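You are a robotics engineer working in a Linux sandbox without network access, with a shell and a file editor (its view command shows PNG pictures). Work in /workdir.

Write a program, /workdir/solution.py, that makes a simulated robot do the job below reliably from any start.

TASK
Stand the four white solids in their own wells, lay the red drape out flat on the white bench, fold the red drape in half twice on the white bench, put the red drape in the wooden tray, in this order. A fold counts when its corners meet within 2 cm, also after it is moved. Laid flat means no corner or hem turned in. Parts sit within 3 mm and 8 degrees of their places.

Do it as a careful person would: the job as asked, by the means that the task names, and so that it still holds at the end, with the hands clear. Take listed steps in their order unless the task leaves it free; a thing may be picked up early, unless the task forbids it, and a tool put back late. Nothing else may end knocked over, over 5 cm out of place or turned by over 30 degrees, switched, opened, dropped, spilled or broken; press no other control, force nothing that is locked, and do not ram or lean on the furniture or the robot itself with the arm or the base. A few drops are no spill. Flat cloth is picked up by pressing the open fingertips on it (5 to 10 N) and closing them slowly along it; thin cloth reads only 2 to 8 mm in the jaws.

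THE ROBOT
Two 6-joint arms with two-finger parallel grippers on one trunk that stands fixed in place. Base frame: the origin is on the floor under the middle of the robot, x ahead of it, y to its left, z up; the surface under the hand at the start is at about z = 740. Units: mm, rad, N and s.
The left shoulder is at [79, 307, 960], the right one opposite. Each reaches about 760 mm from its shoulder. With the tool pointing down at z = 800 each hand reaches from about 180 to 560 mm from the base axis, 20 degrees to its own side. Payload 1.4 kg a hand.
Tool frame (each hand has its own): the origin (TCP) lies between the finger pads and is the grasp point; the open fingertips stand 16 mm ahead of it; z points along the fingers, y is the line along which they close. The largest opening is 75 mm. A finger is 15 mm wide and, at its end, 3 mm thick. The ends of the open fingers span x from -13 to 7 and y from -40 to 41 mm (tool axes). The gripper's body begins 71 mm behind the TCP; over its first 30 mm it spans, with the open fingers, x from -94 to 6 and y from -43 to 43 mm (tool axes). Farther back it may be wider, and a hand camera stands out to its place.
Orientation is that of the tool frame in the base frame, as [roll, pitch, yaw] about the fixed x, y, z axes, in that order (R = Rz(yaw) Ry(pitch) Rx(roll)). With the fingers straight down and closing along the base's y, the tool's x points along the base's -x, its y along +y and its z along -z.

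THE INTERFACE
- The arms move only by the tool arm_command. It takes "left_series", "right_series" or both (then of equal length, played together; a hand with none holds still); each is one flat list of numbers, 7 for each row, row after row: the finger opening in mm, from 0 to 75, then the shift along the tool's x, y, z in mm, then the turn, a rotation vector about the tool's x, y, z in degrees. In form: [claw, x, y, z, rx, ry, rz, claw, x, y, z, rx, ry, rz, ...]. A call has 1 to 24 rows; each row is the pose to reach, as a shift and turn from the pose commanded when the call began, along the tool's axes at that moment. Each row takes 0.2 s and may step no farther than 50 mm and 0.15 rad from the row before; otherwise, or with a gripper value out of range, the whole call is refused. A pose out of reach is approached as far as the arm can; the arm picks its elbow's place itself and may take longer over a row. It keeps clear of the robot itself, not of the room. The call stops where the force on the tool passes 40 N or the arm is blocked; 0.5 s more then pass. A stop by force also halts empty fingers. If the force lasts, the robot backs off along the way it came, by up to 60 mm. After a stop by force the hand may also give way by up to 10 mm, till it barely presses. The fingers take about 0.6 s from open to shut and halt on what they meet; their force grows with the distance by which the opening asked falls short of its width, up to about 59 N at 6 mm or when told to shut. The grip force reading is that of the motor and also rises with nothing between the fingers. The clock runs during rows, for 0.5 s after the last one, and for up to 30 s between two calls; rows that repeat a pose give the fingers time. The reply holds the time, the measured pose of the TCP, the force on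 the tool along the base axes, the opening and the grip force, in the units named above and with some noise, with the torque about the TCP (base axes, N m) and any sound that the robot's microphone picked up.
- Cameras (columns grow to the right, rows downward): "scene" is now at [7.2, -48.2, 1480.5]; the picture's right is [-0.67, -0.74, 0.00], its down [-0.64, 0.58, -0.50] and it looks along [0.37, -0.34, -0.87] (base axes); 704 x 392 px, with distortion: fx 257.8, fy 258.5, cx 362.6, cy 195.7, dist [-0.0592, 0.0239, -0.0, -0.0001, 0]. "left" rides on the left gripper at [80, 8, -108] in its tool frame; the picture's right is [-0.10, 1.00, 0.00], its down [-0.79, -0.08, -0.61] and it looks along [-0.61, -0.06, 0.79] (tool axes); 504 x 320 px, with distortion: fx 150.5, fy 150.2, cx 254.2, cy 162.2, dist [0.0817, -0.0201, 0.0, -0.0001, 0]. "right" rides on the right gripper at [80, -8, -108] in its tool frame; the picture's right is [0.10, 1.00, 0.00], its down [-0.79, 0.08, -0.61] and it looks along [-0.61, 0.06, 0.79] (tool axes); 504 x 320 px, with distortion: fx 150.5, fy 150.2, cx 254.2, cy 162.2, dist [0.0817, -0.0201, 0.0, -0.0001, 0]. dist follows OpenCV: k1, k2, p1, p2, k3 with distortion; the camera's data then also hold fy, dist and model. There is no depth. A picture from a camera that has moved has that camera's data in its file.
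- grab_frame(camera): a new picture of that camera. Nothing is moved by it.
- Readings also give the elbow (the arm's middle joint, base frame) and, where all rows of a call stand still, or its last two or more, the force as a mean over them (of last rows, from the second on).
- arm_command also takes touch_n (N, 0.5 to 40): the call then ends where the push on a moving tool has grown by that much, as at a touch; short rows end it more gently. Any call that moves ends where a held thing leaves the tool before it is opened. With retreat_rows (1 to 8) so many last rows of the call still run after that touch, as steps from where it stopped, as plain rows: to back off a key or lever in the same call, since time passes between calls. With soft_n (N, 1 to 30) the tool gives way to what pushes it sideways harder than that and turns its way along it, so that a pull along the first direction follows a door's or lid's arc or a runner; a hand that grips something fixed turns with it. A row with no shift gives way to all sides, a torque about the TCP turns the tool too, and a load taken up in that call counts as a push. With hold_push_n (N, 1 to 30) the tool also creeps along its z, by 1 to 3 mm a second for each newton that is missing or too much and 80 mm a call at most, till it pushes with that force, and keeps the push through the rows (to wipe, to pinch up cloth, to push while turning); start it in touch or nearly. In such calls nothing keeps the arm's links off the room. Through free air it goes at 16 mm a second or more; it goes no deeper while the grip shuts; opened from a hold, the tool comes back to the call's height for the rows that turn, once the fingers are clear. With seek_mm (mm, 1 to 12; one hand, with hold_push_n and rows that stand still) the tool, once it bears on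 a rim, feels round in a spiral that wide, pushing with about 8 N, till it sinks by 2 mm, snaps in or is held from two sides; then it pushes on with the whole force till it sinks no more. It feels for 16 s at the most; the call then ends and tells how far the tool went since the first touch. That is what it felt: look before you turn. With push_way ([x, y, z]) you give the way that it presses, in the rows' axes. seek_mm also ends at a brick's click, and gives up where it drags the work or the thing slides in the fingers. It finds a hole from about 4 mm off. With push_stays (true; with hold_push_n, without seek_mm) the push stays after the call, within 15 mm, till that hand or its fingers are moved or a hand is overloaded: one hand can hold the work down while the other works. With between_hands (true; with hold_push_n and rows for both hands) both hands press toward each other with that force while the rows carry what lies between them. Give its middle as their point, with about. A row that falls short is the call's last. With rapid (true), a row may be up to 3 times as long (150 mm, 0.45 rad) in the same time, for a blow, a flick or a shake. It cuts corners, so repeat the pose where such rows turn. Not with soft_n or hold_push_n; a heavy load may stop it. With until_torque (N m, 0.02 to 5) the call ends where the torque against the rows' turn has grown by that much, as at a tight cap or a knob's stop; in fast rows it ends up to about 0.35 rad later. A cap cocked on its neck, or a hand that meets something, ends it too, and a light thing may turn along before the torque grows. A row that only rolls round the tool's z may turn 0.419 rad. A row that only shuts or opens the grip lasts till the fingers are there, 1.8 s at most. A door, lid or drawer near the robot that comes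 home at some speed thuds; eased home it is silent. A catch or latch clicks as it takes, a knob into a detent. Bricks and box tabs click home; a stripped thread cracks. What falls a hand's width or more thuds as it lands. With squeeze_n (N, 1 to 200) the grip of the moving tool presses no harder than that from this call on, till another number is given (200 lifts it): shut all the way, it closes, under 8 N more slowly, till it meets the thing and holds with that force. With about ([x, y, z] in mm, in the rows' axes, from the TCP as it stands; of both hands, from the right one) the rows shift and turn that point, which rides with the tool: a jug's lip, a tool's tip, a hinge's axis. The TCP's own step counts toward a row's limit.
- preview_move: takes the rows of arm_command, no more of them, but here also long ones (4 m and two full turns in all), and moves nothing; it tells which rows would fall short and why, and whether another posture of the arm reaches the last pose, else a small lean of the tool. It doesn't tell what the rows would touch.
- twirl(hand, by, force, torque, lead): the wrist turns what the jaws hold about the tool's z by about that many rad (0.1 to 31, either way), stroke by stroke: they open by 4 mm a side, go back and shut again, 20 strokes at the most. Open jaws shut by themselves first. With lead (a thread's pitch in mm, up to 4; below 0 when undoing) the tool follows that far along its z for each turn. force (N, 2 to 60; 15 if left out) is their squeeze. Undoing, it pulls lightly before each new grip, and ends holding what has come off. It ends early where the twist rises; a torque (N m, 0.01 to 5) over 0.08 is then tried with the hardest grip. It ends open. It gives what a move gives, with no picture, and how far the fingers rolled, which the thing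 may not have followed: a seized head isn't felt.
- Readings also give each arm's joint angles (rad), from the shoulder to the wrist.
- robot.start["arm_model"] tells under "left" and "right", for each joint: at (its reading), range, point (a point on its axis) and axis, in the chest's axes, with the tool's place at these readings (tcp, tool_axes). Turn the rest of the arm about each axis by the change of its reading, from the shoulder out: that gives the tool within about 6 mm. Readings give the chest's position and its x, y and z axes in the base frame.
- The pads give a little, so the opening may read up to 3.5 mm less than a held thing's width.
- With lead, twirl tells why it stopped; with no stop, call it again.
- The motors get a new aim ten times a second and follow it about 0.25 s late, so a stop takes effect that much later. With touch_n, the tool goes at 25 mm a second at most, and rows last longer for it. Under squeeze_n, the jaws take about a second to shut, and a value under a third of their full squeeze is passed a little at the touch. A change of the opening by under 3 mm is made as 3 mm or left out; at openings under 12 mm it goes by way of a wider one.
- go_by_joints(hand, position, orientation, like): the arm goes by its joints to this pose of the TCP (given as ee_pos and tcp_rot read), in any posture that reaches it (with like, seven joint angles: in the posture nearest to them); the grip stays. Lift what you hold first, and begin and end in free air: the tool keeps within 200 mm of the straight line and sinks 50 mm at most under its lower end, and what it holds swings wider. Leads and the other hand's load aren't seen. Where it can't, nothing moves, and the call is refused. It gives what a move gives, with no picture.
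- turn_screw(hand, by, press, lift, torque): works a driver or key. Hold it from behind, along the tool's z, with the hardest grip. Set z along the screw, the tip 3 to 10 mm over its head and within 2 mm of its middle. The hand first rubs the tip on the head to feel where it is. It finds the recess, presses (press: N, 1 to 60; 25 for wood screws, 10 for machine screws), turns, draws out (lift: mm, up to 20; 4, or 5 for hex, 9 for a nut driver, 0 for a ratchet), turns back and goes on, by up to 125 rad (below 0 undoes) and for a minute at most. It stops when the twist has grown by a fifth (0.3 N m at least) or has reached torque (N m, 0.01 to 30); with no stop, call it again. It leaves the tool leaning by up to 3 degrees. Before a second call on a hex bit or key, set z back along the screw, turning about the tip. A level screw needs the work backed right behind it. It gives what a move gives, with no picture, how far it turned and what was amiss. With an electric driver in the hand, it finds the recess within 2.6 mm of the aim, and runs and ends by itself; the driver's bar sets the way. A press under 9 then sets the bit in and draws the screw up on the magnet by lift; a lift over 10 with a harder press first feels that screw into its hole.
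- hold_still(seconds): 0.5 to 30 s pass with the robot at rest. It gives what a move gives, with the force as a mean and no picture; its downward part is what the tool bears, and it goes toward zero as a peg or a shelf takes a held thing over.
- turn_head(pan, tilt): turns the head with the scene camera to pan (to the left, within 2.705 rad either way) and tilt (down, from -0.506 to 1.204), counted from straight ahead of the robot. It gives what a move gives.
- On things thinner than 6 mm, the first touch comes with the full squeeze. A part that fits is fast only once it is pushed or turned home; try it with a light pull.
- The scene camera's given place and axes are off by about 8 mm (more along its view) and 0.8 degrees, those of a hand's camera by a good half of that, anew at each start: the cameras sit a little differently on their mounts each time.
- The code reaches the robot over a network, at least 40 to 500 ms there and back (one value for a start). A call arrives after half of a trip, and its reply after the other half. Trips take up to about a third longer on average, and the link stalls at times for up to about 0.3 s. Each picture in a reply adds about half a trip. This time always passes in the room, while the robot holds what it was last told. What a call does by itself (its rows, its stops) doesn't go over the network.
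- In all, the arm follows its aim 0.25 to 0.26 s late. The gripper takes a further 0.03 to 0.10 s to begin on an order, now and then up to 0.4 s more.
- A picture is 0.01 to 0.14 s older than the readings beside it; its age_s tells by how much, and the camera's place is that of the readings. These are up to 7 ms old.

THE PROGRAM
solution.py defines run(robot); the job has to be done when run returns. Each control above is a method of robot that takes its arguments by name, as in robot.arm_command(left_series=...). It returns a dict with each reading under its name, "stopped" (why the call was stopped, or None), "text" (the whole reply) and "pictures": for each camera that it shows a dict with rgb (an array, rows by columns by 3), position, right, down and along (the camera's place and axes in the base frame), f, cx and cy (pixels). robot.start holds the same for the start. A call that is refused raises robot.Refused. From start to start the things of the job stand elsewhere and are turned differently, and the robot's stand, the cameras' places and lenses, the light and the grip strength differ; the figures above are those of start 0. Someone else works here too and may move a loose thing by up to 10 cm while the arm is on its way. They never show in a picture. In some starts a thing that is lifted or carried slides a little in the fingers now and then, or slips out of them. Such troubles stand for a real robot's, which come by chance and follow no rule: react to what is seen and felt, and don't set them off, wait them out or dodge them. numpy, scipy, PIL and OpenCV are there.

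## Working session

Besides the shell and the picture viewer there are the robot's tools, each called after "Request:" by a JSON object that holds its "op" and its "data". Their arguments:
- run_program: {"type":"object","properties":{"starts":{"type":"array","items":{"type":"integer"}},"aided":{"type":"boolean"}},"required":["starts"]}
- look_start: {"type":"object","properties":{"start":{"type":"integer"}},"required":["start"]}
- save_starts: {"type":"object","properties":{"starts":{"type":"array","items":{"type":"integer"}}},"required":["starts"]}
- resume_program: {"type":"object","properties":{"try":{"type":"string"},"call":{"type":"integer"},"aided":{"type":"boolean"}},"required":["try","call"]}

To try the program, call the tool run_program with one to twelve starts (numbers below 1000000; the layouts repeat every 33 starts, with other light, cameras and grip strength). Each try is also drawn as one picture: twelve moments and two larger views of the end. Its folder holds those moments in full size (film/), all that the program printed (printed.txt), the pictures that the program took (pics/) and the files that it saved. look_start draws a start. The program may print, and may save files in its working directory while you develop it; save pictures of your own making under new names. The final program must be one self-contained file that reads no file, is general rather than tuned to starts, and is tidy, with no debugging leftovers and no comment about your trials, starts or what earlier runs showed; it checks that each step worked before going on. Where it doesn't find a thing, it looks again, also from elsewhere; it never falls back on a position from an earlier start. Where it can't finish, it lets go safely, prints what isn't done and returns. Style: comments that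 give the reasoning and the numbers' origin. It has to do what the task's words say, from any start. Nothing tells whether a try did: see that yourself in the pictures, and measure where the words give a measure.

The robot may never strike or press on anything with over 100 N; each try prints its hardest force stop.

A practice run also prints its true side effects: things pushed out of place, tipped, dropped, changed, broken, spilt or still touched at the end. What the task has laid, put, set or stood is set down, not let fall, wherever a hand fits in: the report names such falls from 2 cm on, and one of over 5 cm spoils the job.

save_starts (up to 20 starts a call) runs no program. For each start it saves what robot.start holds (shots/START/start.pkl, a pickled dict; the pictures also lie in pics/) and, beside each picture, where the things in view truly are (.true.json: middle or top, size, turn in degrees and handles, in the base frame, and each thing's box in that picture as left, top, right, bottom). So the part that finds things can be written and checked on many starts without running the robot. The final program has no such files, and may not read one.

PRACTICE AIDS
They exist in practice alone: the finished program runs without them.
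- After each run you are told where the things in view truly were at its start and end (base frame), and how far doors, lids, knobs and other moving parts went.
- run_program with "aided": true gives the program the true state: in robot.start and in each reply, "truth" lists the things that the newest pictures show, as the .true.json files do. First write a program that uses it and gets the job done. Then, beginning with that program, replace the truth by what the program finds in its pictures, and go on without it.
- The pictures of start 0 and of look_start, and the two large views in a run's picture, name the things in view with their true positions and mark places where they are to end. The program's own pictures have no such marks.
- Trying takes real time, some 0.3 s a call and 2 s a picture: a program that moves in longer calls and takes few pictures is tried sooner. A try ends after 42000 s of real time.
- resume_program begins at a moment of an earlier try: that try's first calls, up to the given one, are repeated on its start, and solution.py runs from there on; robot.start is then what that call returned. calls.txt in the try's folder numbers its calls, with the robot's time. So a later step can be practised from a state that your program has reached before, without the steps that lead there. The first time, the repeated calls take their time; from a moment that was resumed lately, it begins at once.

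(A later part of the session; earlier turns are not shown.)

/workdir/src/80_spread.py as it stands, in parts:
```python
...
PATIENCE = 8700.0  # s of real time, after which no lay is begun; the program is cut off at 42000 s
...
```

Request:
{"op": "run_program", "data": {"starts": [224,225,226,227,228,229,230,231,232,233]}}

```text
start 224: the program ran to its end; ended at 4678 s after 2151 calls; force stops 0; side effects: none; picture: runs/181_start224/film.png
truly, at the start (base frame, mm): wooden holder middle [496.0, 465.0, 752.0], turned 36.0 degrees; white cube middle [217.0, 437.0, 770.0], turned -90.0 degrees; white cylinder middle [281.0, 382.0, 780.0], turned -80.0 degrees; white six-sided prism middle [324.0, 529.0, 779.0], turned 24.0 degrees; white ball middle [243.0, 544.0, 772.0], turned 99.0 degrees; red drape middle [384.0, 79.0, 757.0], its own corners [[408.0, 122.0, 741.0], [298.0, 197.0, 741.0], [380.0, 8.0, 743.0], [506.0, -5.0, 741.0]], 27% lying open; white bench top [496.0, 140.0, 740.0], turned 90.0 degrees; drape tray top [307.0, -171.0, 745.0], turned -89.0 degrees; parts board middle [256.0, 479.0, 747.0], turned -90.0 degrees; wooden tray middle [307.0, -171.0, 754.0], turned -89.0 degrees
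truly, at the end (base frame, mm): wooden holder middle [495.0, 465.0, 752.0], turned 37.0 degrees; white cube middle [486.0, 412.0, 770.0], turned -53.0 degrees; white cylinder middle [441.0, 472.0, 783.0], turned -133.0 degrees; white six-sided prism middle [502.0, 519.0, 779.0], turned -23.0 degrees; white ball middle [548.0, 457.0, 781.0], turned 59.0 degrees; red drape middle [315.0, -177.0, 748.0], its own corners [[420.0, -260.0, 749.0], [417.0, -262.0, 748.0], [417.0, -261.0, 747.0], [397.0, -259.0, 767.0]], 26% lying open; white bench top [496.0, 140.0, 740.0], turned 90.0 degrees; drape tray top [302.0, -170.0, 745.0], turned -87.0 degrees; parts board middle [256.0, 479.0, 747.0], turned -90.0 degrees
The solids sit in their wells.
Lay 1: 28% of the drape lies open.
Lay 2, by a hem: 67% of the drape lies open.
The drape lies flat, with sides of [386. 393. 387. 389.] mm.
The fold's sides are off by 7 mm, its corners by [3. 3. 3. 4.] mm.
The fold's sides are off by 2 mm, its corners by [3. 1. 3. 5.] mm.
The fold's sides are off by 16 mm, its corners by [14.  3.  1. 15.] mm.
Laying the drape out again: the corners of the fold do not meet.
Lay 4: 26% of the drape lies open.
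Lay 5: 39% of the drape lies open.
Lay 6: 56% of the drape lies open.
Lay 7: 66% of the drape lies open.
Lay 8, by a hem: 82% of the drape lies open.
Lay 9: 97% of the drape lies open.
Lay 10, by a hem: 70% of the drape lies open.
Lay 11: 90% of the drape lies open.
Lay 12, by a hem: 70% of the drape lies open.
Lay 13: 97% of the drape lies open.
Lay 14, by a hem: 70% of the drape lies open.
Lay 15: 90% of the drape lies open.
Lay 16, by a hem: 70% of the drape lies open.
Lay 17: 97% of the drape lies open.
Lay 18, by a hem: 69% of the drape lies open.
Lay 19: 89% of the drape lies open.
Lay 20, by a hem: 69% of the drape lies open.
Lay 21: 96% of the drape lies open.
Lay 22, by a hem: 69% of the drape lies open.
Lay 23: 98% of the drape lies open.
Lay 24, by a hem: 69% of the drape lies open.
Lay 25: 97% of the drape lies open.
Lay 26, by a hem: 69% of the drape lies open.
Lay 27: 89% of the drape lies open.
Lay 28, by a hem: 69% of the drape lies open.
Lay 29: 95% of the drape lies open.
Lay 30, by a hem: 69% of the drape lies open.
Lay 31: 90% of the drape lies open.
Lay 32: 69% of the drape lies open.
Lay 33: 56% of the drape lies open.
Lay 34: 55% of the drape lies open.
Lay 35: 58% of the drape lies open.
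Lay 36, by a hem: 74% of the drape lies open.
Lay 37: 97% of the drape lies open.
Lay 38, by a hem: 71% of the drape lies open.
Lay 39: 98% of the drape lies open.
Lay 40, by a hem: 69% of the drape lies open.
The drape lies flat, with sides of [388. 390. 384. 393.] mm.
The fold's sides are off by 7 mm, its corners by [6. 7. 2. 5.] mm.
The fold's sides are off by 4 mm, its corners by [4. 2. 3. 7.] mm.
The fold's sides are off by 9 mm, its corners by [10.  3.  3.  8.] mm.
All steps are done.

start 225: the program ran to its end; ended at 1026 s after 506 calls; force stops 0; side effects: none; picture: runs/181_start225/film.png
truly, at the start (base frame, mm): wooden holder middle [492.0, 620.0, 752.0], turned -178.0 degrees; white cube middle [268.0, 480.0, 770.0], turned -72.0 degrees; white cylinder middle [348.0, 473.0, 783.0], turned -85.0 degrees; white six-sided prism middle [323.0, 639.0, 777.0], turned -28.0 degrees; white ball middle [223.0, 642.0, 764.0], turned -3.0 degrees; red drape middle [432.0, 277.0, 756.0], its own corners [[473.0, 303.0, 741.0], [373.0, 384.0, 742.0], [419.0, 252.0, 741.0], [554.0, 204.0, 741.0]], 24% lying open; white bench top [496.0, 240.0, 740.0], turned 90.0 degrees; drape tray top [358.0, -75.0, 745.0], turned -76.0 degrees; parts board middle [293.0, 532.0, 747.0], turned -72.0 degrees; wooden tray middle [358.0, -75.0, 754.0], turned -76.0 degrees
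truly, at the end (base frame, mm): wooden holder middle [491.0, 620.0, 752.0], turned -179.0 degrees; white cube middle [527.0, 659.0, 770.0], turned -179.0 degrees; white cylinder middle [529.0, 582.0, 783.0], turned -95.0 degrees; white six-sided prism middle [453.0, 581.0, 779.0], turned -60.0 degrees; white ball middle [452.0, 657.0, 781.0], turned -22.0 degrees; red drape middle [375.0, -79.0, 747.0], its own corners [[483.0, -148.0, 748.0], [484.0, -153.0, 749.0], [486.0, -152.0, 746.0], [486.0, -152.0, 747.0]], 26% lying open; white bench top [496.0, 240.0, 740.0], turned 90.0 degrees; drape tray top [361.0, -73.0, 745.0], turned -76.0 degrees; parts board middle [293.0, 532.0, 747.0], turned -73.0 degrees
The solids sit in their wells.
Lay 1: 23% of the drape lies open.
Lay 2: 51% of the drape lies open.
Lay 3, by a hem: 52% of the drape lies open.
The drape lies flat, with sides of [392. 395. 390. 395.] mm.
The fold's sides are off by 4 mm, its corners by [4. 1. 1. 2.] mm.
The fold's sides are off by 3 mm, its corners by [1. 1. 2. 4.] mm.
The fold's sides are off by 4 mm, its corners by [0. 3. 2. 3.] mm.
All steps are done.

start 226: the program ran to its end; ended at 1160 s after 610 calls; force stops 12, the hardest at 47 N; side effects: none; picture: runs/181_start226/film.png
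truly, at the start (base frame, mm): wooden holder middle [498.0, 574.0, 752.0], turned 113.0 degrees; white cube middle [210.0, 527.0, 770.0], turned -96.0 degrees; white cylinder middle [291.0, 491.0, 783.0], turned -55.0 degrees; white six-sided prism middle [297.0, 639.0, 779.0], turned 33.0 degrees; white ball middle [219.0, 610.0, 774.0], turned -96.0 degrees; red drape middle [466.0, 222.0, 759.0], its own corners [[489.0, 258.0, 740.0], [386.0, 327.0, 741.0], [464.0, 165.0, 741.0], [573.0, 140.0, 741.0]], 22% lying open; drape tray top [325.0, -75.0, 745.0], turned -89.0 degrees; wooden tray middle [325.0, -75.0, 754.0], turned -89.0 degrees; parts board middle [254.0, 564.0, 747.0], turned -96.0 degrees
truly, at the end (base frame, mm): wooden holder middle [497.0, 573.0, 752.0], turned 113.0 degrees; white cube middle [547.0, 552.0, 770.0], turned -67.0 degrees; white cylinder middle [476.0, 523.0, 783.0], turned -104.0 degrees; white six-sided prism middle [448.0, 593.0, 779.0], turned 52.0 degrees; white ball middle [518.0, 622.0, 781.0], turned -123.0 degrees; red drape middle [487.0, 186.0, 743.0], its own corners [[297.0, 378.0, 741.0], [683.0, 369.0, 741.0], [666.0, -25.0, 743.0], [299.0, 64.0, 741.0]], 86% lying open; white bench top [496.0, 240.0, 740.0], turned 90.0 degrees; drape tray top [323.0, -78.0, 745.0], turned -89.0 degrees; parts board middle [255.0, 564.0, 747.0], turned -96.0 degrees
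drape lies open.
Lay 5: 80% of the drape lies open.
Lay 6, by a hem: 81% of the drape lies open.
Taking the drape anew: stopped in row 6 (right hand): the force on the tool passed its limit at 40 N (the readings are from after the stop); the commanded pose is now the measured one.
Letting go where the hands are: stopped in row 5 (right hand): the force on the tool passed its limit at 40 N (the readings are from after the stop); the commanded pose is now the measured one.
Taking the drape anew: stopped in row 7 (right hand): the force on the tool passed its limit at 40 N (the readings are from after the stop); the commanded pose is now the measured one.
Letting go where the hands are: stopped in row 6 (right hand): the force on the tool passed its limit at 45 N (the readings are from after the stop); the commanded pose is now the measured one.
Taking the drape anew: stopped in row 5 (right hand): the force on the tool passed its limit at 40 N (the readings are from after the stop); the commanded pose is now the measured one.
Letting go where the hands are: stopped in row 5 (right hand): the force on the tool passed its limit at 40 N (the readings are from after the stop); the commanded pose is now the measured one.
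Taking the drape anew: stopped in row 6 (right hand): the force on the tool passed its limit at 40 N (the readings are from after the stop); the commanded pose is now the measured one.
Letting go where the hands are: stopped in row 4 (right hand): the force on the tool passed its limit at 40 N (the readings are from after the stop); the commanded pose is now the measured one.
Taking the drape anew: stopped in row 2 (right hand): the force on the tool passed its limit at 40 N (the readings are from after the stop); the commanded pose is now the measured one.
Letting go where the hands are: stopped in row 6 (right hand): the force on the tool passed its limit at 42 N (the readings are from after the stop); the commanded pose is now the measured one.
Taking the drape anew: stopped in row 2 (right hand): the force on the tool passed its limit at 47 N (the readings are from after the stop); the commanded pose is now the measured one.
Letting go where the hands are: stopped in row 7 (right hand): the force on the tool passed its limit at 40 N (the readings are from after the stop); the commanded pose is now the measured one.
Giving this up: the drape would not lie flat.
Not done: lay the drape out flat; fold the drape twice; put the drape in the tray.

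start 227: the program ran to its end; ended at 3104 s after 1546 calls; force stops 0; side effects: none; picture: runs/181_start227/film.png
truly, at the start (base frame, mm): wooden holder middle [514.0, 439.0, 752.0], turned 97.0 degrees; white cube middle [220.0, 383.0, 770.0], turned -83.0 degrees; white cylinder middle [300.0, 415.0, 783.0], turned 70.0 degrees; white six-sided prism middle [287.0, 520.0, 779.0], turned 4.0 degrees; white ball middle [209.0, 504.0, 774.0], turned -93.0 degrees; red drape middle [389.0, 144.0, 763.0], its own corners [[405.0, 166.0, 740.0], [307.0, 237.0, 744.0], [390.0, 70.0, 741.0], [470.0, 76.0, 741.0]], 23% lying open; white bench top [496.0, 140.0, 740.0], turned 90.0 degrees; drape tray top [384.0, -134.0, 745.0], turned -79.0 degrees; parts board middle [247.0, 460.0, 747.0], turned -93.0 degrees; wooden tray middle [384.0, -134.0, 754.0], turned -79.0 degrees
truly, at the end (base frame, mm): wooden holder middle [513.0, 438.0, 752.0], turned 97.0 degrees; white cube middle [555.0, 405.0, 770.0], turned 8.0 degrees; white cylinder middle [481.0, 395.0, 783.0], turned 34.0 degrees; white six-sided prism middle [471.0, 471.0, 779.0], turned -23.0 degrees; white ball middle [546.0, 481.0, 781.0], turned 174.0 degrees; red drape middle [396.0, -143.0, 747.0], its own corners [[499.0, -229.0, 746.0], [500.0, -220.0, 746.0], [501.0, -224.0, 746.0], [482.0, -208.0, 748.0]], 26% lying open; white bench top [496.0, 140.0, 740.0], turned 90.0 degrees; drape tray top [382.0, -135.0, 745.0], turned -80.0 degrees; parts board middle [247.0, 460.0, 747.0], turned -92.0 degrees
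The solids sit in their wells.
Lay 1: 22% of the drape lies open.
Lay 2: 64% of the drape lies open.
Lay 3, by a hem: 66% of the drape lies open.
The drape lies flat, with sides of [393. 395. 386. 391.] mm.
The fold's sides are off by 7 mm, its corners by [3. 6. 2. 3.] mm.
The fold's sides are off by 66 mm, its corners by [8. 1. 4. 1.] mm.
Laying the drape out again: the corners of the fold do not meet.
Lay 5: 31% of the drape lies open.
Lay 6: 46% of the drape lies open.
Taking the drape anew: the drape has slipped from the fingers.
Lay 7: 23% of the drape lies open.
Lay 8: 50% of the drape lies open.
Lay 9: 50% of the drape lies open.
Lay 10: 74% of the drape lies open.
Lay 11, by a hem: 76% of the drape lies open.
The drape lies flat, with sides of [390. 395. 384. 388.] mm.
The fold's sides are off by 17 mm, its corners by [ 1. 14.  3.  5.] mm.
Laying the drape out again: the corners of the fold do not meet.
Lay 13: 47% of the drape lies open.
Lay 14, by a hem: 86% of the drape lies open.
The drape lies flat, with sides of [385. 392. 387. 398.] mm.
The fold's sides are off by 10 mm, its corners by [-0.  6.  4.  9.] mm.
Laying the drape out again: the corners of the fold do not meet.
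Lay 16: 50% of the drape lies open.
Lay 17: 56% of the drape lies open.
Lay 18: 70% of the drape lies open.
Lay 19, by a hem: 86% of the drape lies open.
The drape lies flat, with sides of [391. 390. 389. 394.] mm.
The fold's sides are off by 6 mm, its corners by [6. 5. 6. 3.] mm.
The fold's sides are off by 2 mm, its corners by [2. 1. 4. 9.] mm.
The fold's sides are off by 14 mm, its corners by [ 8.  4.  2. 13.] mm.
Laying the drape out again: the corners of the fold do not meet.
Lay 21: 27% of the drape lies open.
Lay 22: 39% of the drape lies open.
Lay 23: 69% of the drape lies open.
Lay 24, by a hem: 69% of the drape lies open.
The drape lies flat, with sides of [382. 393. 391. 385.] mm.
The fold's sides are off by 6 mm, its corners by [6. 2. 3. 5.] mm.
The fold's sides are off by 9 mm, its corners by [10.  3.  4.  6.] mm.
The fold's sides are off by 7 mm, its corners by [5. 4. 4. 5.] mm.
All steps are done.

start 228: the program ran to its end; ended at 4844 s after 2159 calls; force stops 0; side effects: none; picture: runs/181_start228/film.png
truly, at the start (base frame, mm): wooden holder middle [551.0, -160.0, 752.0], turned -169.0 degrees; white cube middle [384.0, 70.0, 770.0], turned -134.0 degrees; white cylinder middle [426.0, -7.0, 783.0], turned 73.0 degrees; white six-sided prism middle [500.0, 75.0, 779.0], turned -134.0 degrees; white ball middle [442.0, 131.0, 774.0], turned -134.0 degrees; red drape middle [341.0, -213.0, 758.0], its own corners [[382.0, -224.0, 740.0], [352.0, -98.0, 741.0], [299.0, -268.0, 741.0], [371.0, -354.0, 741.0]], 21% lying open; white bench top [379.0, -322.0, 740.0], turned 45.0 degrees; drape tray top [26.0, -510.0, 745.0], turned -137.0 degrees; parts board middle [442.0, 73.0, 747.0], turned -134.0 degrees; wooden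 tray middle [26.0, -510.0, 754.0], turned -137.0 degrees
truly, at the end (base frame, mm): wooden holder middle [552.0, -163.0, 752.0], turned -173.0 degrees; white cube middle [584.0, -122.0, 770.0], turned -173.0 degrees; white cylinder middle [594.0, -195.0, 783.0], turned 40.0 degrees; white six-sided prism middle [519.0, -205.0, 779.0], turned -51.0 degrees; white ball middle [509.0, -130.0, 781.0], turned 97.0 degrees; red drape middle [59.0, -508.0, 748.0], its own corners [[188.0, -533.0, 756.0], [175.0, -544.0, 752.0], [187.0, -530.0, 749.0], [167.0, -530.0, 747.0]], 26% lying open; white bench top [379.0, -322.0, 740.0], turned 45.0 degrees; drape tray top [33.0, -504.0, 745.0], turned -140.0 degrees; wooden tray middle [33.0, -504.0, 754.0], turned -140.0 degrees
Looking for the ball again: it is not where it was seen.
The solids sit in their wells.
Lay 1: 20% of the drape lies open.
Lay 2: 62% of the drape lies open.
Lay 3, by a hem: 62% of the drape lies open.
Lay 4: 98% of the drape lies open.
Lay 5: 69% of the drape lies open.
Lay 6, by a hem: 70% of the drape lies open.
Lay 7: 99% of the drape lies open.
Lay 8: 71% of the drape lies open.
Lay 9, by a hem: 71% of the drape lies open.
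Lay 10: 97% of the drape lies open.
Lay 11: 70% of the drape lies open.
Lay 12, by a hem: 70% of the drape lies open.
Lay 13: 99% of the drape lies open.
Lay 14: 70% of the drape lies open.
Lay 15, by a hem: 71% of the drape lies open.
Lay 16: 97% of the drape lies open.
Lay 17: 71% of the drape lies open.
Lay 18, by a hem: 70% of the drape lies open.
Lay 19: 99% of the drape lies open.
Lay 20: 71% of the drape lies open.
Lay 21, by a hem: 70% of the drape lies open.
Lay 22: 91% of the drape lies open.
Lay 23: 69% of the drape lies open.
Lay 24, by a hem: 69% of the drape lies open.
Lay 25: 95% of the drape lies open.
Lay 26: 70% of the drape lies open.
Lay 27, by a hem: 70% of the drape lies open.
Lay 28: 98% of the drape lies open.
Lay 29: 69% of the drape lies open.
Lay 30, by a hem: 69% of the drape lies open.
Lay 31: 96% of the drape lies open.
Lay 32: 70% of the drape lies open.
Lay 33, by a hem: 70% of the drape lies open.
Lay 34: 91% of the drape lies open.
Lay 35: 70% of the drape lies open.
Lay 36, by a hem: 70% of the drape lies open.
Lay 37: 99% of the drape lies open.
Lay 38: 71% of the drape lies open.
Lay 39, by a hem: 70% of the drape lies open.
Lay 40: 97% of the drape lies open.
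Lay 41: 65% of the drape lies open.
Lay 42, by a hem: 65% of the drape lies open.
Lay 43: 98% of the drape lies open.
Lay 44: 70% of the drape lies open.
Lay 45, by a hem: 70% of the drape lies open.
The drape lies flat, with sides of [379. 386. 389. 382.] mm.
The fold's sides are off by 5 mm, its corners by [6. 4. 2. 2.] mm.
The fold's sides are off by 4 mm, its corners by [1. 3. 2. 6.] mm.
The fold's sides are off by 12 mm, its corners by [12.  3.  3.  2.] mm.
All steps are done.

start 229: the program ran to its end; ended at 5488 s after 2665 calls; force stops 0; side effects: none; picture: runs/181_start229/film.png
truly, at the start (base frame, mm): wooden holder middle [516.0, 392.0, 752.0], turned 34.0 degrees; white cube middle [209.0, 425.0, 770.0], turned -90.0 degrees; white cylinder middle [288.0, 409.0, 783.0], turned -105.0 degrees; white six-sided prism middle [275.0, 517.0, 779.0], turned 13.0 degrees; white ball middle [208.0, 509.0, 774.0], turned -90.0 degrees; red drape middle [417.0, 179.0, 758.0], its own corners [[440.0, 211.0, 740.0], [346.0, 290.0, 741.0], [403.0, 123.0, 741.0], [544.0, 103.0, 742.0]], 26% lying open; drape tray top [397.0, -151.0, 745.0], turned -85.0 degrees; wooden tray middle [397.0, -151.0, 754.0], turned -85.0 degrees; parts board middle [249.0, 467.0, 747.0], turned -90.0 degrees
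truly, at the end (base frame, mm): wooden holder middle [515.0, 391.0, 752.0], turned 34.0 degrees; white cube middle [504.0, 338.0, 770.0], turned -56.0 degrees; white cylinder middle [462.0, 402.0, 783.0], turned -131.0 degrees; white six-sided prism middle [526.0, 443.0, 779.0], turned -26.0 degrees; white ball middle [568.0, 381.0, 781.0], turned 151.0 degrees; red drape middle [449.0, 87.0, 746.0], its own corners [[254.0, 266.0, 749.0], [623.0, 229.0, 741.0], [583.0, -98.0, 748.0], [279.0, -24.0, 741.0]], 71% lying open; white bench top [496.0, 140.0, 740.0], turned 90.0 degrees; drape tray top [399.0, -152.0, 745.0], turned -84.0 degrees; parts board middle [249.0, 467.0, 747.0], turned -90.0 degrees
 not meet.
Lay 10: 50% of the drape lies open.
Lay 11: 48% of the drape lies open.
Lay 12, by a hem: 54% of the drape lies open.
Lay 13: 96% of the drape lies open.
Lay 14, by a hem: 69% of the drape lies open.
Lay 15: 98% of the drape lies open.
Lay 16, by a hem: 71% of the drape lies open.
Lay 17: 98% of the drape lies open.
Taking the drape anew: the drape no longer lies where it was seen.
Lay 18: 98% of the drape lies open.
Lay 19, by a hem: 70% of the drape lies open.
The drape lies flat, with sides of [390. 390. 383. 393.] mm.
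The fold's sides are off by 15 mm, its corners by [15.  8.  4. 12.] mm.
Laying the drape out again: the corners of the fold do not meet.
Lay 21: 50% of the drape lies open.
Lay 22, by a hem: 67% of the drape lies open.
Lay 23: 99% of the drape lies open.
Lay 24, by a hem: 70% of the drape lies open.
Lay 25: 91% of the drape lies open.
Lay 26, by a hem: 70% of the drape lies open.
Lay 27: 92% of the drape lies open.
Lay 28, by a hem: 67% of the drape lies open.
Lay 29: 98% of the drape lies open.
Lay 30, by a hem: 69% of the drape lies open.
Lay 31: 98% of the drape lies open.
Lay 32, by a hem: 71% of the drape lies open.
Lay 33: 90% of the drape lies open.
Lay 34, by a hem: 70% of the drape lies open.
Lay 35: 98% of the drape lies open.
Lay 36, by a hem: 74% of the drape lies open.
Lay 37: 98% of the drape lies open.
Lay 38, by a hem: 70% of the drape lies open.
Lay 39: 99% of the drape lies open.
Lay 40, by a hem: 71% of the drape lies open.
Lay 41: 98% of the drape lies open.
Taking the drape anew: the drape no longer lies where it was seen.
Lay 42: 98% of the drape lies open.
Lay 43, by a hem: 70% of the drape lies open.
The drape lies flat, with sides of [385. 392. 387. 394.] mm.
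The fold's sides are off by 15 mm, its corners by [15.  6.  4.  7.] mm.
Laying the drape out again: the corners of the fold do not meet.
Lay 45: 50% of the drape lies open.
Lay 46, by a hem: 86% of the drape lies open.
Lay 47: 99% of the drape lies open.
Lay 48, by a hem: 71% of the drape lies open.
Lay 49: 95% of the drape lies open.
Lay 50, by a hem: 70% of the drape lies open.
Lay 51: 98% of the drape lies open.
Lay 52, by a hem: 71% of the drape lies open.
Lay 53: 98% of the drape lies open.
Lay 54, by a hem: 70% of the drape lies open.
Lay 55: 99% of the drape lies open.
Lay 56, by a hem: 71% of the drape lies open.
Giving this up: the drape would not lie flat.
Not done: lay the drape out flat; fold the drape twice; put the drape in the tray.

start 230: the program ran to its end; ended at 1067 s after 543 calls; force stops 0; side effects: none; picture: runs/181_start230/film.png
truly, at the start (base frame, mm): wooden holder middle [523.0, 378.0, 752.0], turned 64.0 degrees; white cube middle [263.0, 403.0, 770.0], turned -81.0 degrees; white cylinder middle [402.0, 421.0, 764.0], turned 93.0 degrees; white six-sided prism middle [287.0, 518.0, 779.0], turned -104.0 degrees; white ball middle [199.0, 544.0, 772.0], turned 17.0 degrees; red drape middle [367.0, 82.0, 761.0], its own corners [[396.0, 121.0, 741.0], [269.0, 160.0, 741.0], [385.0, 25.0, 741.0], [471.0, 37.0, 742.0]], 23% lying open; white bench top [496.0, 140.0, 740.0], turned 90.0 degrees; drape tray top [327.0, -269.0, 745.0], turned -89.0 degrees; parts board middle [273.0, 470.0, 747.0], turned -90.0 degrees; wooden tray middle [327.0, -269.0, 754.0], turned -89.0 degrees
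truly, at the end (base frame, mm): wooden holder middle [522.0, 379.0, 752.0], turned 64.0 degrees; white cube middle [540.0, 328.0, 770.0], turned -115.0 degrees; white cylinder middle [471.0, 360.0, 783.0], turned 46.0 degrees; white six-sided prism middle [504.0, 430.0, 779.0], turned -115.0 degrees; white ball middle [573.0, 397.0, 781.0], turned -29.0 degrees; red drape middle [338.0, -272.0, 748.0], its own corners [[436.0, -363.0, 746.0], [422.0, -368.0, 749.0], [439.0, -359.0, 746.0], [437.0, -360.0, 746.0]], 26% lying open; white bench top [496.0, 140.0, 740.0], turned 90.0 degrees; drape tray top [327.0, -270.0, 745.0], turned -89.0 degrees; parts board middle [273.0, 470.0, 747.0], turned -90.0 degrees
The solids sit in their wells.
Lay 1: 22% of the drape lies open.
Lay 2: 54% of the drape lies open.
Lay 3: 72% of the drape lies open.
Lay 4, by a hem: 79% of the drape lies open.
The drape lies flat, with sides of [385. 392. 388. 392.] mm.
The fold's sides are off by 6 mm, its corners by [3. 4. 3. 5.] mm.
The fold's sides are off by 3 mm, its corners by [6. 2. 4. 3.] mm.
The fold's sides are off by 11 mm, its corners by [11.  1.  4.  8.] mm.
All steps are done.

start 231: the program ran to its end; ended at 5006 s after 2347 calls; force stops 0; side effects: none; picture: runs/181_start231/film.png
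truly, at the start (base frame, mm): wooden holder middle [661.0, -84.0, 752.0], turned -14.0 degrees; white cube middle [446.0, 107.0, 770.0], turned -65.0 degrees; white cylinder middle [517.0, 72.0, 783.0], turned -159.0 degrees; white six-sided prism middle [587.0, 165.0, 779.0], turned -21.0 degrees; white ball middle [507.0, 202.0, 774.0], turned -136.0 degrees; red drape middle [317.0, -185.0, 758.0], its own corners [[366.0, -192.0, 741.0], [332.0, -60.0, 741.0], [288.0, -206.0, 748.0], [332.0, -317.0, 741.0]], 23% lying open; white bench top [450.0, -252.0, 740.0], turned 45.0 degrees; wooden tray middle [86.0, -474.0, 754.0], turned -145.0 degrees; parts board middle [504.0, 144.0, 747.0], turned -136.0 degrees
truly, at the end (base frame, mm): wooden holder middle [661.0, -84.0, 752.0], turned -14.0 degrees; white cube middle [614.0, -112.0, 770.0], turned -104.0 degrees; white cylinder middle [634.0, -38.0, 783.0], turned -169.0 degrees; white six-sided prism middle [708.0, -58.0, 779.0], turned -74.0 degrees; white ball middle [689.0, -130.0, 781.0], turned 158.0 degrees; red drape middle [76.0, -472.0, 748.0], its own corners [[53.0, -598.0, 746.0], [64.0, -597.0, 759.0], [60.0, -604.0, 754.0], [65.0, -601.0, 746.0]], 25% lying open; white bench top [450.0, -252.0, 740.0], turned 45.0 degrees; drape tray top [85.0, -465.0, 745.0], turned -146.0 degrees; wooden tray middle [85.0, -465.0, 754.0], turned -146.0 degrees
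: 69% of the drape lies open.
Lay 13: 100% of the drape lies open.
Lay 14: 71% of the drape lies open.
Lay 15: 64% of the drape lies open.
Lay 16: 71% of the drape lies open.
Lay 17: 61% of the drape lies open.
Lay 18: 59% of the drape lies open.
Lay 19: 63% of the drape lies open.
Lay 20: 72% of the drape lies open.
Lay 21: 82% of the drape lies open.
Lay 22, by a hem: 83% of the drape lies open.
Lay 23: 98% of the drape lies open.
Lay 24: 71% of the drape lies open.
Lay 25, by a hem: 71% of the drape lies open.
Lay 26: 99% of the drape lies open.
Lay 27: 71% of the drape lies open.
Lay 28, by a hem: 71% of the drape lies open.
Lay 29: 94% of the drape lies open.
Lay 30: 72% of the drape lies open.
Lay 31, by a hem: 72% of the drape lies open.
Lay 32: 100% of the drape lies open.
Lay 33: 71% of the drape lies open.
Lay 34, by a hem: 70% of the drape lies open.
The drape lies flat, with sides of [383. 394. 396. 394.] mm.
The fold's sides are off by 4 mm, its corners by [2. 2. 3. 4.] mm.
The fold's sides are off by 79 mm, its corners by [9. 7. 5. 2.] mm.
Laying the drape out again: the corners of the fold do not meet.
Lay 36: 32% of the drape lies open.
Lay 37: 42% of the drape lies open.
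Lay 38: 47% of the drape lies open.
Lay 39: 57% of the drape lies open.
Lay 40: 76% of the drape lies open.
Lay 41: 80% of the drape lies open.
Lay 42, by a hem: 81% of the drape lies open.
The drape lies flat, with sides of [390. 388. 383. 393.] mm.
The fold's sides are off by 13 mm, its corners by [7. 4. 6. 4.] mm.
The fold's sides are off by 86 mm, its corners by [-7.  2.  1. -1.] mm.
Laying the drape out again: the corners of the fold do not meet.
Lay 44: 34% of the drape lies open.
Lay 45: 44% of the drape lies open.
Lay 46: 46% of the drape lies open.
Lay 47: 52% of the drape lies open.
Lay 48: 70% of the drape lies open.
Lay 49: 78% of the drape lies open.
Lay 50, by a hem: 80% of the drape lies open.
Lay 51: 99% of the drape lies open.
Lay 52: 71% of the drape lies open.
Lay 53, by a hem: 71% of the drape lies open.
The drape lies flat, with sides of [391. 394. 388. 390.] mm.
The fold's sides are off by 5 mm, its corners by [4. 3. 4. 1.] mm.
The fold's sides are off by 1 mm, its corners by [4. 3. 4. 3.] mm.
Shifting the tray was stopped: right hand out of reach, approached as far as the arm can: row 15 (row 15: the arm would meet the robot's body; short by 10.0 mm and 0.017 rad)
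The fold's sides are off by 5 mm, its corners by [6. 3. 4. 2.] mm.
All steps are done.

start 232: the program ran to its end; ended at 1004 s after 504 calls; force stops 0; side effects: none; picture: runs/181_start232/film.png
truly, at the start (base frame, mm): wooden holder middle [511.0, 524.0, 752.0], turned 50.0 degrees; white cube middle [234.0, 455.0, 770.0], turned -93.0 degrees; white cylinder middle [388.0, 456.0, 764.0], turned -86.0 degrees; white six-sided prism middle [321.0, 588.0, 776.0], turned -102.0 degrees; white ball middle [238.0, 539.0, 774.0], turned -93.0 degrees; red drape middle [443.0, 166.0, 758.0], its own corners [[483.0, 195.0, 740.0], [377.0, 268.0, 745.0], [440.0, 133.0, 741.0], [558.0, 116.0, 741.0]], 23% lying open; drape tray top [326.0, -211.0, 745.0], turned -95.0 degrees; parts board middle [276.0, 494.0, 747.0], turned -93.0 degrees; wooden tray middle [326.0, -211.0, 754.0], turned -95.0 degrees
truly, at the end (base frame, mm): wooden holder middle [509.0, 524.0, 752.0], turned 50.0 degrees; white cube middle [513.0, 470.0, 770.0], turned -130.0 degrees; white cylinder middle [455.0, 520.0, 783.0], turned 82.0 degrees; white six-sided prism middle [505.0, 577.0, 779.0], turned -128.0 degrees; white ball middle [563.0, 528.0, 781.0], turned -92.0 degrees; red drape middle [338.0, -216.0, 747.0], its own corners [[417.0, -321.0, 748.0], [420.0, -318.0, 748.0], [423.0, -319.0, 746.0], [424.0, -317.0, 746.0]], 26% lying open; white bench top [496.0, 190.0, 740.0], turned 90.0 degrees; drape tray top [328.0, -210.0, 745.0], turned -94.0 degrees; parts board middle [276.0, 494.0, 747.0], turned -93.0 degrees
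The solids sit in their wells.
Lay 1: 22% of the drape lies open.
Lay 2: 47% of the drape lies open.
Lay 3, by a hem: 76% of the drape lies open.
The drape lies flat, with sides of [392. 385. 388. 396.] mm.
The fold's sides are off by 5 mm, its corners by [3. 1. 2. 5.] mm.
The fold's sides are off by 5 mm, its corners by [5. 3. 2. 4.] mm.
The fold's sides are off by 6 mm, its corners by [7. 5. 3. 3.] mm.
All steps are done.

start 233: the program ran to its end; ended at 5564 s after 2604 calls; force stops 0; side effects: none; picture: runs/181_start233/film.png
truly, at the start (base frame, mm): wooden holder middle [478.0, 643.0, 752.0], turned 172.0 degrees; white cube middle [232.0, 490.0, 770.0], turned -103.0 degrees; white cylinder middle [347.0, 537.0, 780.0], turned -168.0 degrees; white six-sided prism middle [307.0, 627.0, 776.0], turned 104.0 degrees; white ball middle [220.0, 584.0, 774.0], turned -98.0 degrees; red drape middle [452.0, 211.0, 764.0], its own corners [[483.0, 237.0, 741.0], [382.0, 309.0, 741.0], [442.0, 174.0, 742.0], [541.0, 133.0, 741.0]], 22% lying open; white bench top [496.0, 240.0, 740.0], turned 90.0 degrees; drape tray top [363.0, -5.0, 745.0], turned -81.0 degrees; parts board middle [254.0, 537.0, 747.0], turned -98.0 degrees; wooden tray middle [363.0, -5.0, 754.0], turned -81.0 degrees
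truly, at the end (base frame, mm): wooden holder middle [475.0, 641.0, 752.0], turned 172.0 degrees; white cube middle [518.0, 673.0, 770.0], turned -9.0 degrees; white cylinder middle [507.0, 597.0, 783.0], turned -164.0 degrees; white six-sided prism middle [431.0, 609.0, 779.0], turned 112.0 degrees; white ball middle [443.0, 684.0, 781.0], turned -112.0 degrees; red drape middle [442.0, 249.0, 745.0], its own corners [[655.0, 402.0, 741.0], [537.0, 62.0, 760.0], [269.0, 133.0, 760.0], [290.0, 410.0, 741.0]], 74% lying open; white bench top [496.0, 240.0, 740.0], turned 90.0 degrees; drape tray top [366.0, -3.0, 745.0], turned -80.0 degrees; parts board middle [254.0, 537.0, 747.0], turned -98.0 degrees
by [11.  5.  3.  2.] mm.
Laying the drape out again: the corners of the fold do not meet.
Lay 9: 27% of the drape lies open.
Lay 10: 36% of the drape lies open.
Lay 11: 28% of the drape lies open.
Lay 12: 29% of the drape lies open.
Lay 13: 49% of the drape lies open.
Lay 14: 72% of the drape lies open.
Lay 15: 76% of the drape lies open.
Lay 16, by a hem: 76% of the drape lies open.
Lay 17: 98% of the drape lies open.
Lay 18: 70% of the drape lies open.
Lay 19: 78% of the drape lies open.
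Lay 20, by a hem: 78% of the drape lies open.
Lay 21: 99% of the drape lies open.
Lay 22, by a hem: 71% of the drape lies open.
Lay 23: 98% of the drape lies open.
Lay 24, by a hem: 70% of the drape lies open.
Lay 25: 98% of the drape lies open.
Lay 26: 70% of the drape lies open.
Lay 27, by a hem: 70% of the drape lies open.
Lay 28: 98% of the drape lies open.
Lay 29, by a hem: 68% of the drape lies open.
Lay 30: 94% of the drape lies open.
Lay 31: 70% of the drape lies open.
Lay 32, by a hem: 70% of the drape lies open.
Lay 33: 96% of the drape lies open.
Lay 34, by a hem: 62% of the drape lies open.
Lay 35: 98% of the drape lies open.
Lay 36: 70% of the drape lies open.
Lay 37: 69% of the drape lies open.
Lay 38: 80% of the drape lies open.
Lay 39, by a hem: 79% of the drape lies open.
Lay 40: 89% of the drape lies open.
Lay 41: 70% of the drape lies open.
Lay 42, by a hem: 70% of the drape lies open.
Lay 43: 99% of the drape lies open.
Lay 44: 70% of the drape lies open.
Lay 45, by a hem: 70% of the drape lies open.
Lay 46: 98% of the drape lies open.
Lay 47, by a hem: 70% of the drape lies open.
The drape lies flat, with sides of [393. 393. 388. 394.] mm.
The fold's sides are off by 7 mm, its corners by [3. 3. 3. 7.] mm.
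The fold's sides are off by 2 mm, its corners by [1. 2. 3. 1.] mm.
The fold's sides are off by 43 mm, its corners by [12.  3.  3.  3.] mm.
Laying the drape out again: the corners of the fold do not meet.
Lay 49: 28% of the drape lies open.
Lay 50: 34% of the drape lies open.
Lay 51: 42% of the drape lies open.
Lay 52: 48% of the drape lies open.
Lay 53: 66% of the drape lies open.
Lay 54, by a hem: 75% of the drape lies open.
Lay 55: 97% of the drape lies open.
Lay 56: 68% of the drape lies open.
Lay 57, by a hem: 69% of the drape lies open.
Lay 58: 95% of the drape lies open.
Lay 59, by a hem: 67% of the drape lies open.
Giving this up: the drape would not lie flat.
Not done: lay the drape out flat; fold the drape twice; put the drape in the tray.
```

```bash
cd /workdir
head -12 runs/181_start226/printed.txt | cut -c1-150; ls runs/181_start226/pics/*.png | xargs -n1 basename | sort -n | sed 's/.png//' | tail -52 | tr '\n' ' '; awk 'NR>330{printf "%s:%s:%s ", $1, $2, substr($4,1,2)}' runs/181_start226/calls.txt; sed -n 190,315p src/20_motion.py
```

```text
The solids sit in their wells.
Lay 1: 21% of the drape lies open.
The commanded pose is taken from the reading: it found no way there; nothing moved
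Taking the drape anew: right hand out of reach, approached as far as the arm can: row 4 (row 4: the arm would meet the other arm; short by 14.0 mm and
Lay 2: 21% of the drape lies open.
Lay 3: 61% of the drape lies open.
Lay 4: 70% of the drape lies open.
Lay 5: 80% of the drape lies open.
Lay 6, by a hem: 81% of the drape lies open.
Taking the drape anew: stopped in row 6 (right hand): the force on the tool passed its limit at 40 N (the readings are from after the stop); the comma
Letting go where the hands are: stopped in row 5 (right hand): the force on the tool passed its limit at 40 N (the readings are from after the stop); 
Taking the drape anew: stopped in row 7 (right hand): the force on the tool passed its limit at 40 N (the readings are from after the stop); the comma
343_right 371_scene 396_scene 399_left 402_left 405_left 411_right 429_scene 430_scene 434_left 442_left 445_left 448_left 455_right 469_scene 470_scene 473_left 481_left 484_left 487_left 494_right 510_scene 511_scene 515_left 523_left 526_left 529_left 535_right 553_scene 554_scene 558_left 566_left 569_left 572_left 578_right 593_scene 594_scene 597_left 605_left 608_left 611_left 617_right 632_scene 634_right 643_right 645_scene 646_scene 648_left 650_left 652_left 654_left 656_scene 331:639.9:gr 332:645.6:ar 333:648.0:ar 334:649.6:ar 335:651.0:ar 336:652.5:ar 337:653.6:ar 338:655.6:ar 339:657.2:ar 340:659.2:ar 341:660.2:ar 342:662.4:ar 343:666.0:ar 344:667.5:ar 345:668.9:ar 346:670.5:ar 347:671.5:ar 348:673.5:ar 349:675.1:ar 350:677.1:ar 351:678.1:ar 352:680.0:ar 353:685.5:ar 354:686.9:ar 355:686.9:gr 356:692.4:ar 357:694.0:ar 358:694.1:gr 359:698.2:ar 360:699.8:ar 361:699.9:gr 362:704.2:ar 363:705.8:ar 364:706.0:gr 365:711.7:ar 366:713.1:ar 367:718.5:ar 368:720.9:ar 369:722.5:ar 370:722.6:gr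 371:724.9:ar 372:725.8:go 373:726.7:ar 374:728.5:ar 375:729.5:ar 376:731.2:ar 377:732.0:go 378:733.1:ar 379:735.1:ar 380:736.7:ar 381:737.5:go 382:738.3:go 383:739.9:ar 384:742.0:ar 385:747.5:ar 386:750.3:ar 387:750.4:gr 388:750.5:gr 389:756.2:ar 390:757.0:ar 391:758.6:ar 392:758.7:gr 393:759.9:ar 394:761.7:ar 395:762.7:ar 396:764.3:ar 397:765.9:ar 398:767.2:ar 399:768.6:ar 400:768.7:gr 401:772.5:ar 402:774.1:ar 403:774.2:gr 404:778.5:ar 405:780.1:ar 406:780.2:gr 407:785.9:ar 408:787.5:ar 409:793.0:ar 410:795.3:ar 411:796.9:ar 412:797.0:gr 413:798.7:ar 414:800.4:ar 415:803.4:ar 416:804.2:go 417:805.3:ar 418:807.3:ar 419:809.4:ar 420:810.1:go 421:810.9:go 422:812.5:ar 423:814.5:ar 424:819.9:ar 425:822.3:ar 426:822.4:gr 427:822.6:gr 428:828.2:ar 429:829.8:ar 430:829.9:gr 431:831.5:ar 432:833.3:ar 433:834.2:ar 434:835.8:ar 435:837.4:ar 436:838.9:ar 437:840.3:ar 438:840.4:gr 439:844.1:ar 440:845.7:ar 441:845.8:gr 442:850.1:ar 443:851.7:ar 444:851.8:gr 445:857.5:ar 446:859.1:ar 447:864.5:ar 448:866.9:ar 449:868.5:ar 450:868.5:gr 451:870.7:ar 452:871.5:go 453:872.3:ar 454:874.1:ar 455:875.6:ar 456:876.4:go 457:877.4:ar 458:879.0:ar 459:880.5:ar 460:881.2:go 461:882.0:go 462:883.6:ar 463:885.6:ar 464:891.0:ar 465:893.8:ar 466:894.0:gr 467:894.1:gr 468:899.8:ar 469:900.6:ar 470:902.2:ar 471:902.3:gr 472:903.5:ar 473:905.4:ar 474:906.3:ar 475:907.9:ar 476:909.6:ar 477:911.0:ar 478:912.4:ar 479:912.5:gr 480:916.2:ar 481:917.8:ar 482:917.9:gr 483:922.2:ar 484:923.8:ar 485:923.9:gr 486:929.8:ar 487:931.4:ar 488:936.8:ar 489:939.2:ar 490:940.8:ar 491:940.9:gr 492:943.0:ar 493:943.8:go 494:944.8:ar 495:946.5:ar 496:947.5:ar 497:949.5:ar 498:950.3:go 499:951.3:ar 500:953.5:ar 501:954.8:ar 502:955.6:go 503:956.4:go 504:958.0:ar 505:959.9:ar 506:965.4:ar 507:968.1:ar 508:968.2:gr 509:968.4:gr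 510:974.2:ar 511:974.9:ar 512:976.5:ar 513:976.6:gr 514:977.9:ar 515:979.7:ar 516:980.7:ar 517:982.3:ar 518:983.9:ar 519:985.3:ar 520:986.6:ar 521:986.7:gr 522:990.5:ar 523:992.1:ar 524:992.2:gr 525:996.5:ar 526:998.1:ar 527:998.2:gr 528:1003.9:ar 529:1005.5:ar 530:1010.9:ar 531:1013.3:ar 532:1014.9:ar 533:1015.0:gr 534:1017.1:ar 535:1017.9:go 536:1019.1:ar 537:1019.9:go 538:1020.9:ar 539:1022.5:ar 540:1024.2:ar 541:1025.0:go 542:1025.8:go 543:1027.4:ar 544:1029.5:ar 545:1034.9:ar 546:1037.5:ar 547:1037.6:gr 548:1037.8:gr 549:1043.4:ar 550:1045.0:ar 551:1045.1:gr 552:1046.3:ar 553:1048.1:ar 554:1049.1:ar 555:1050.9:ar 556:1052.5:ar 557:1053.9:ar 558:1055.3:ar 559:1055.4:gr 560:1059.1:ar 561:1060.7:ar 562:1060.8:gr 563:1065.1:ar 564:1066.7:ar 565:1066.8:gr 566:1072.6:ar 567:1074.2:ar 568:1079.6:ar 569:1082.0:ar 570:1083.5:ar 571:1083.6:gr 572:1086.0:ar 573:1086.8:go 574:1088.3:ar 575:1089.0:go 576:1090.0:ar 577:1092.0:ar 578:1093.9:ar 579:1094.7:go 580:1095.5:go 581:1097.2:ar 582:1099.2:ar 583:1104.7:ar 584:1107.3:ar 585:1107.4:gr 586:1120.1:ar 587:1120.2:gr 588:1122.3:ar 589:1123.2:ar 590:1125.0:ar 591:1127.4:ar 592:1130.6:ar 593:1131.6:ar 594:1133.2:ar 595:1135.7:ar 596:1135.8:gr 597:1140.3:ar 598:1140.4:gr 599:1140.5:gr 600:1145.8:ar 601:1145.9:gr 602:1148.5:ar 603:1148.6:gr 604:1152.9:ar 605:1153.0:gr 606:1155.0:ar 607:1155.1:gr 608:1159.8:ar 609:1159.9:gr                 # To narrow openings the fingers go by way of a wider one, which would ruck the cloth up.
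                tracks[arm].append((*pose, opening * (opening > 13)))
            tracks[arm] += tracks[arm][-1:] * rest
        self.follow(tracks)

    def follow(self, tracks):
        """Command poses ({arm: [(place, turn, opening)]}), call after call.

        A joint that sticks in its dead band can stop a call as blocked, and a change in a pinched
        fold as a lost load. These are worth going on after, as is a joint that grazes its end.
        """
        stops = 0
        while any(tracks.values()):
            tracks = in_short_rows(tracks)
            done = min(CALL_ROWS, *map(len, tracks.values()))
            series = {}
            for arm, track in tracks.items():
                p0, R0 = arm.told
                series[arm.hand + "_series"] = [
                    float(x) for p, R, claw in track[:done]
                    for x in (np.clip(claw, 0, OPEN), *(R0.T @ (p - p0)), *np.degrees(turn_vector(R0.T @ R)))]
            self.note(self.robot.arm_command(**series))
            short = re.search(".*out of reach.*", self.reply["text"])
            trouble = self.reply["stopped"] or (short and short[0])
            if trouble:
                print("  !", trouble[:150], [a.width for a in tracks])  # dev
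                row = re.search(r"row (\d+)", trouble)
                done, stops = min(done, int(row[1])) if row else done, stops + 1 + ("outside" in trouble)
            for arm, track in tracks.items():
                arm.told, arm.claw = track[done - 1][:2], track[done - 1][2]
                if trouble:
                    self.resync(arm)
            if trouble and (stops > 3 or not re.search("blocked|left the|at its end|this posture", trouble)):
                for arm in tracks:
                    arm.forget_aim()
                raise Stopped(trouble)
            tracks = {arm: track[done - bool(trouble and not short):] for arm, track in tracks.items()}

    def resync(self, arm):
        """Make the commanded pose known again by commanding the present one in the base frame."""
        p, R = arm.told = arm.read
        try:
            self.note(self.robot.go_by_joints(
                hand=arm.hand, position=p.tolist(),
                orientation=Rotation.from_matrix(R).as_euler("xyz").tolist(),
                like=list(self.reply[arm.hand + "_joint angles"])))
        except self.robot.Refused as refusal:
            print("The commanded pose is taken from the reading:", refusal)

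    def move(self, arm, p, R=None, step=30.0, **options):
        self.play({arm: arm.line(p, R, step)}, **options)

    def stay(self, arms, rows, **options):
        """Rows in which only the opening or the push changes."""
        self.play({arm: [arm.aim] * rows for arm in arms}, **options)

    def settle(self, arms, within=2.5, tries=3):
        """Correct the command till the tools read within so many mm of their goals."""
        for _ in range(tries):
            off = [arm for arm in arms if norm(arm.pose[0] - arm.goal[0]) > within]
            if not off:
                return
            for arm in off:
                arm.make_up()
            self.stay(off, 2, rest=0)

    def travel(self, arm, p, R, floor=CLEAR_Z, **options):
        self.travel_all({arm: (p, R)}, floor, **options)

    def travel_all(self, poses, floor=CLEAR_Z, **options):
        """Swing arms to poses ({arm: pose}), bowing outward or one after the other if that keeps them apart."""
        def gaps(rows):
            return np.array([arms_gap(*(dict(zip(rows, row)).get(arm, arm.aim) for arm in self.arms))
                             for row in zip(*rows.values())])

        paths = {arm: [arm.aim, *arm.swing(*pose, floor)] for arm, pose in poses.items()}
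        n, choices = max(map(len, paths.values())) - 1, []
        bow = np.outer(np.minimum(1, 2 * np.sin(np.linspace(0, np.pi, n + 1)[1:])), [-1, 0, 0, 0, 0, 0])
        enough = min(ARMS_APART, *gaps({arm: (path[0], path[-1]) for arm, path in paths.items()})) - 2
        for aside, late in itertools.product((0.0, 0.15, 0.3, 0.5, 0.7), (None, *paths)[:2 * len(paths) - 1]):
            rows = {arm: spread_over(path, n) + aside * bow for arm, path in paths.items()}
            if aside and min(arm.leeway(*arm.tool(q)) for arm in rows for q in rows[arm]) < 0:
                continue
            if late:
                rows = {arm: np.pad(rows[arm], [(n, 0) if arm is late else (0, n), (0, 0)], "edge") for arm in rows}
            choices.append((gaps(rows).min(), rows))
            if choices[-1][0] > enough:
                break
        self.play(max(choices, key=first)[1], **options)

    def let_go(self, arms, claw):
        """Ease the push, open and rise from where the hands truly are."""
        poses = {arm: arm.pose for arm in arms}
        for arm in arms:
            arm.trim = np.zeros(6)
        self.play({arm: arm.line(*pose) for arm, pose in poses.items()}, rest=1)
        self.stay(arms, 3, claw=claw, rest=1)
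        self.play({arm: arm.line(p + np.clip(CLEAR_Z + 45 - p[2], 0, LIFT) * UP, step=12)
                   for arm, (p, _) in poses.items()})

    def back_off(self, arms):
        """After a stop: take the hands a little up and toward their shoulders, as far as they go."""
        for arm in arms:
            arm.forget_aim()
            try:
                back = at_height(arm.shoulder - arm.goal[0], 0)
                self.move(arm, arm.goal[0] + (norm(back) - 300) / 5 * unit(back) + 40 * UP, step=20)
            except Stopped as trouble:
                print(f"The {arm.hand} hand is held up: {trouble}")

    def park(self, arms, tries=4):
        """Swing arms, folded short, to their own sides, out of the scene camera's way."""
        poses = {}
        for arm in arms:
            yaw = -SIDE[arm.hand] * np.radians(118)
            place = arm.shoulder + 210 * level(yaw) + 20 * UP
            if norm(arm.goal[0] - place) > 30:
                poses[arm] = place, tool_turn(yaw)
        try:
            if poses:
                self.travel_all(poses)
        except Stopped:
            if tries == 1:
                raise
            self.back_off(poses)
            self.park(arms, tries - 1)
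```

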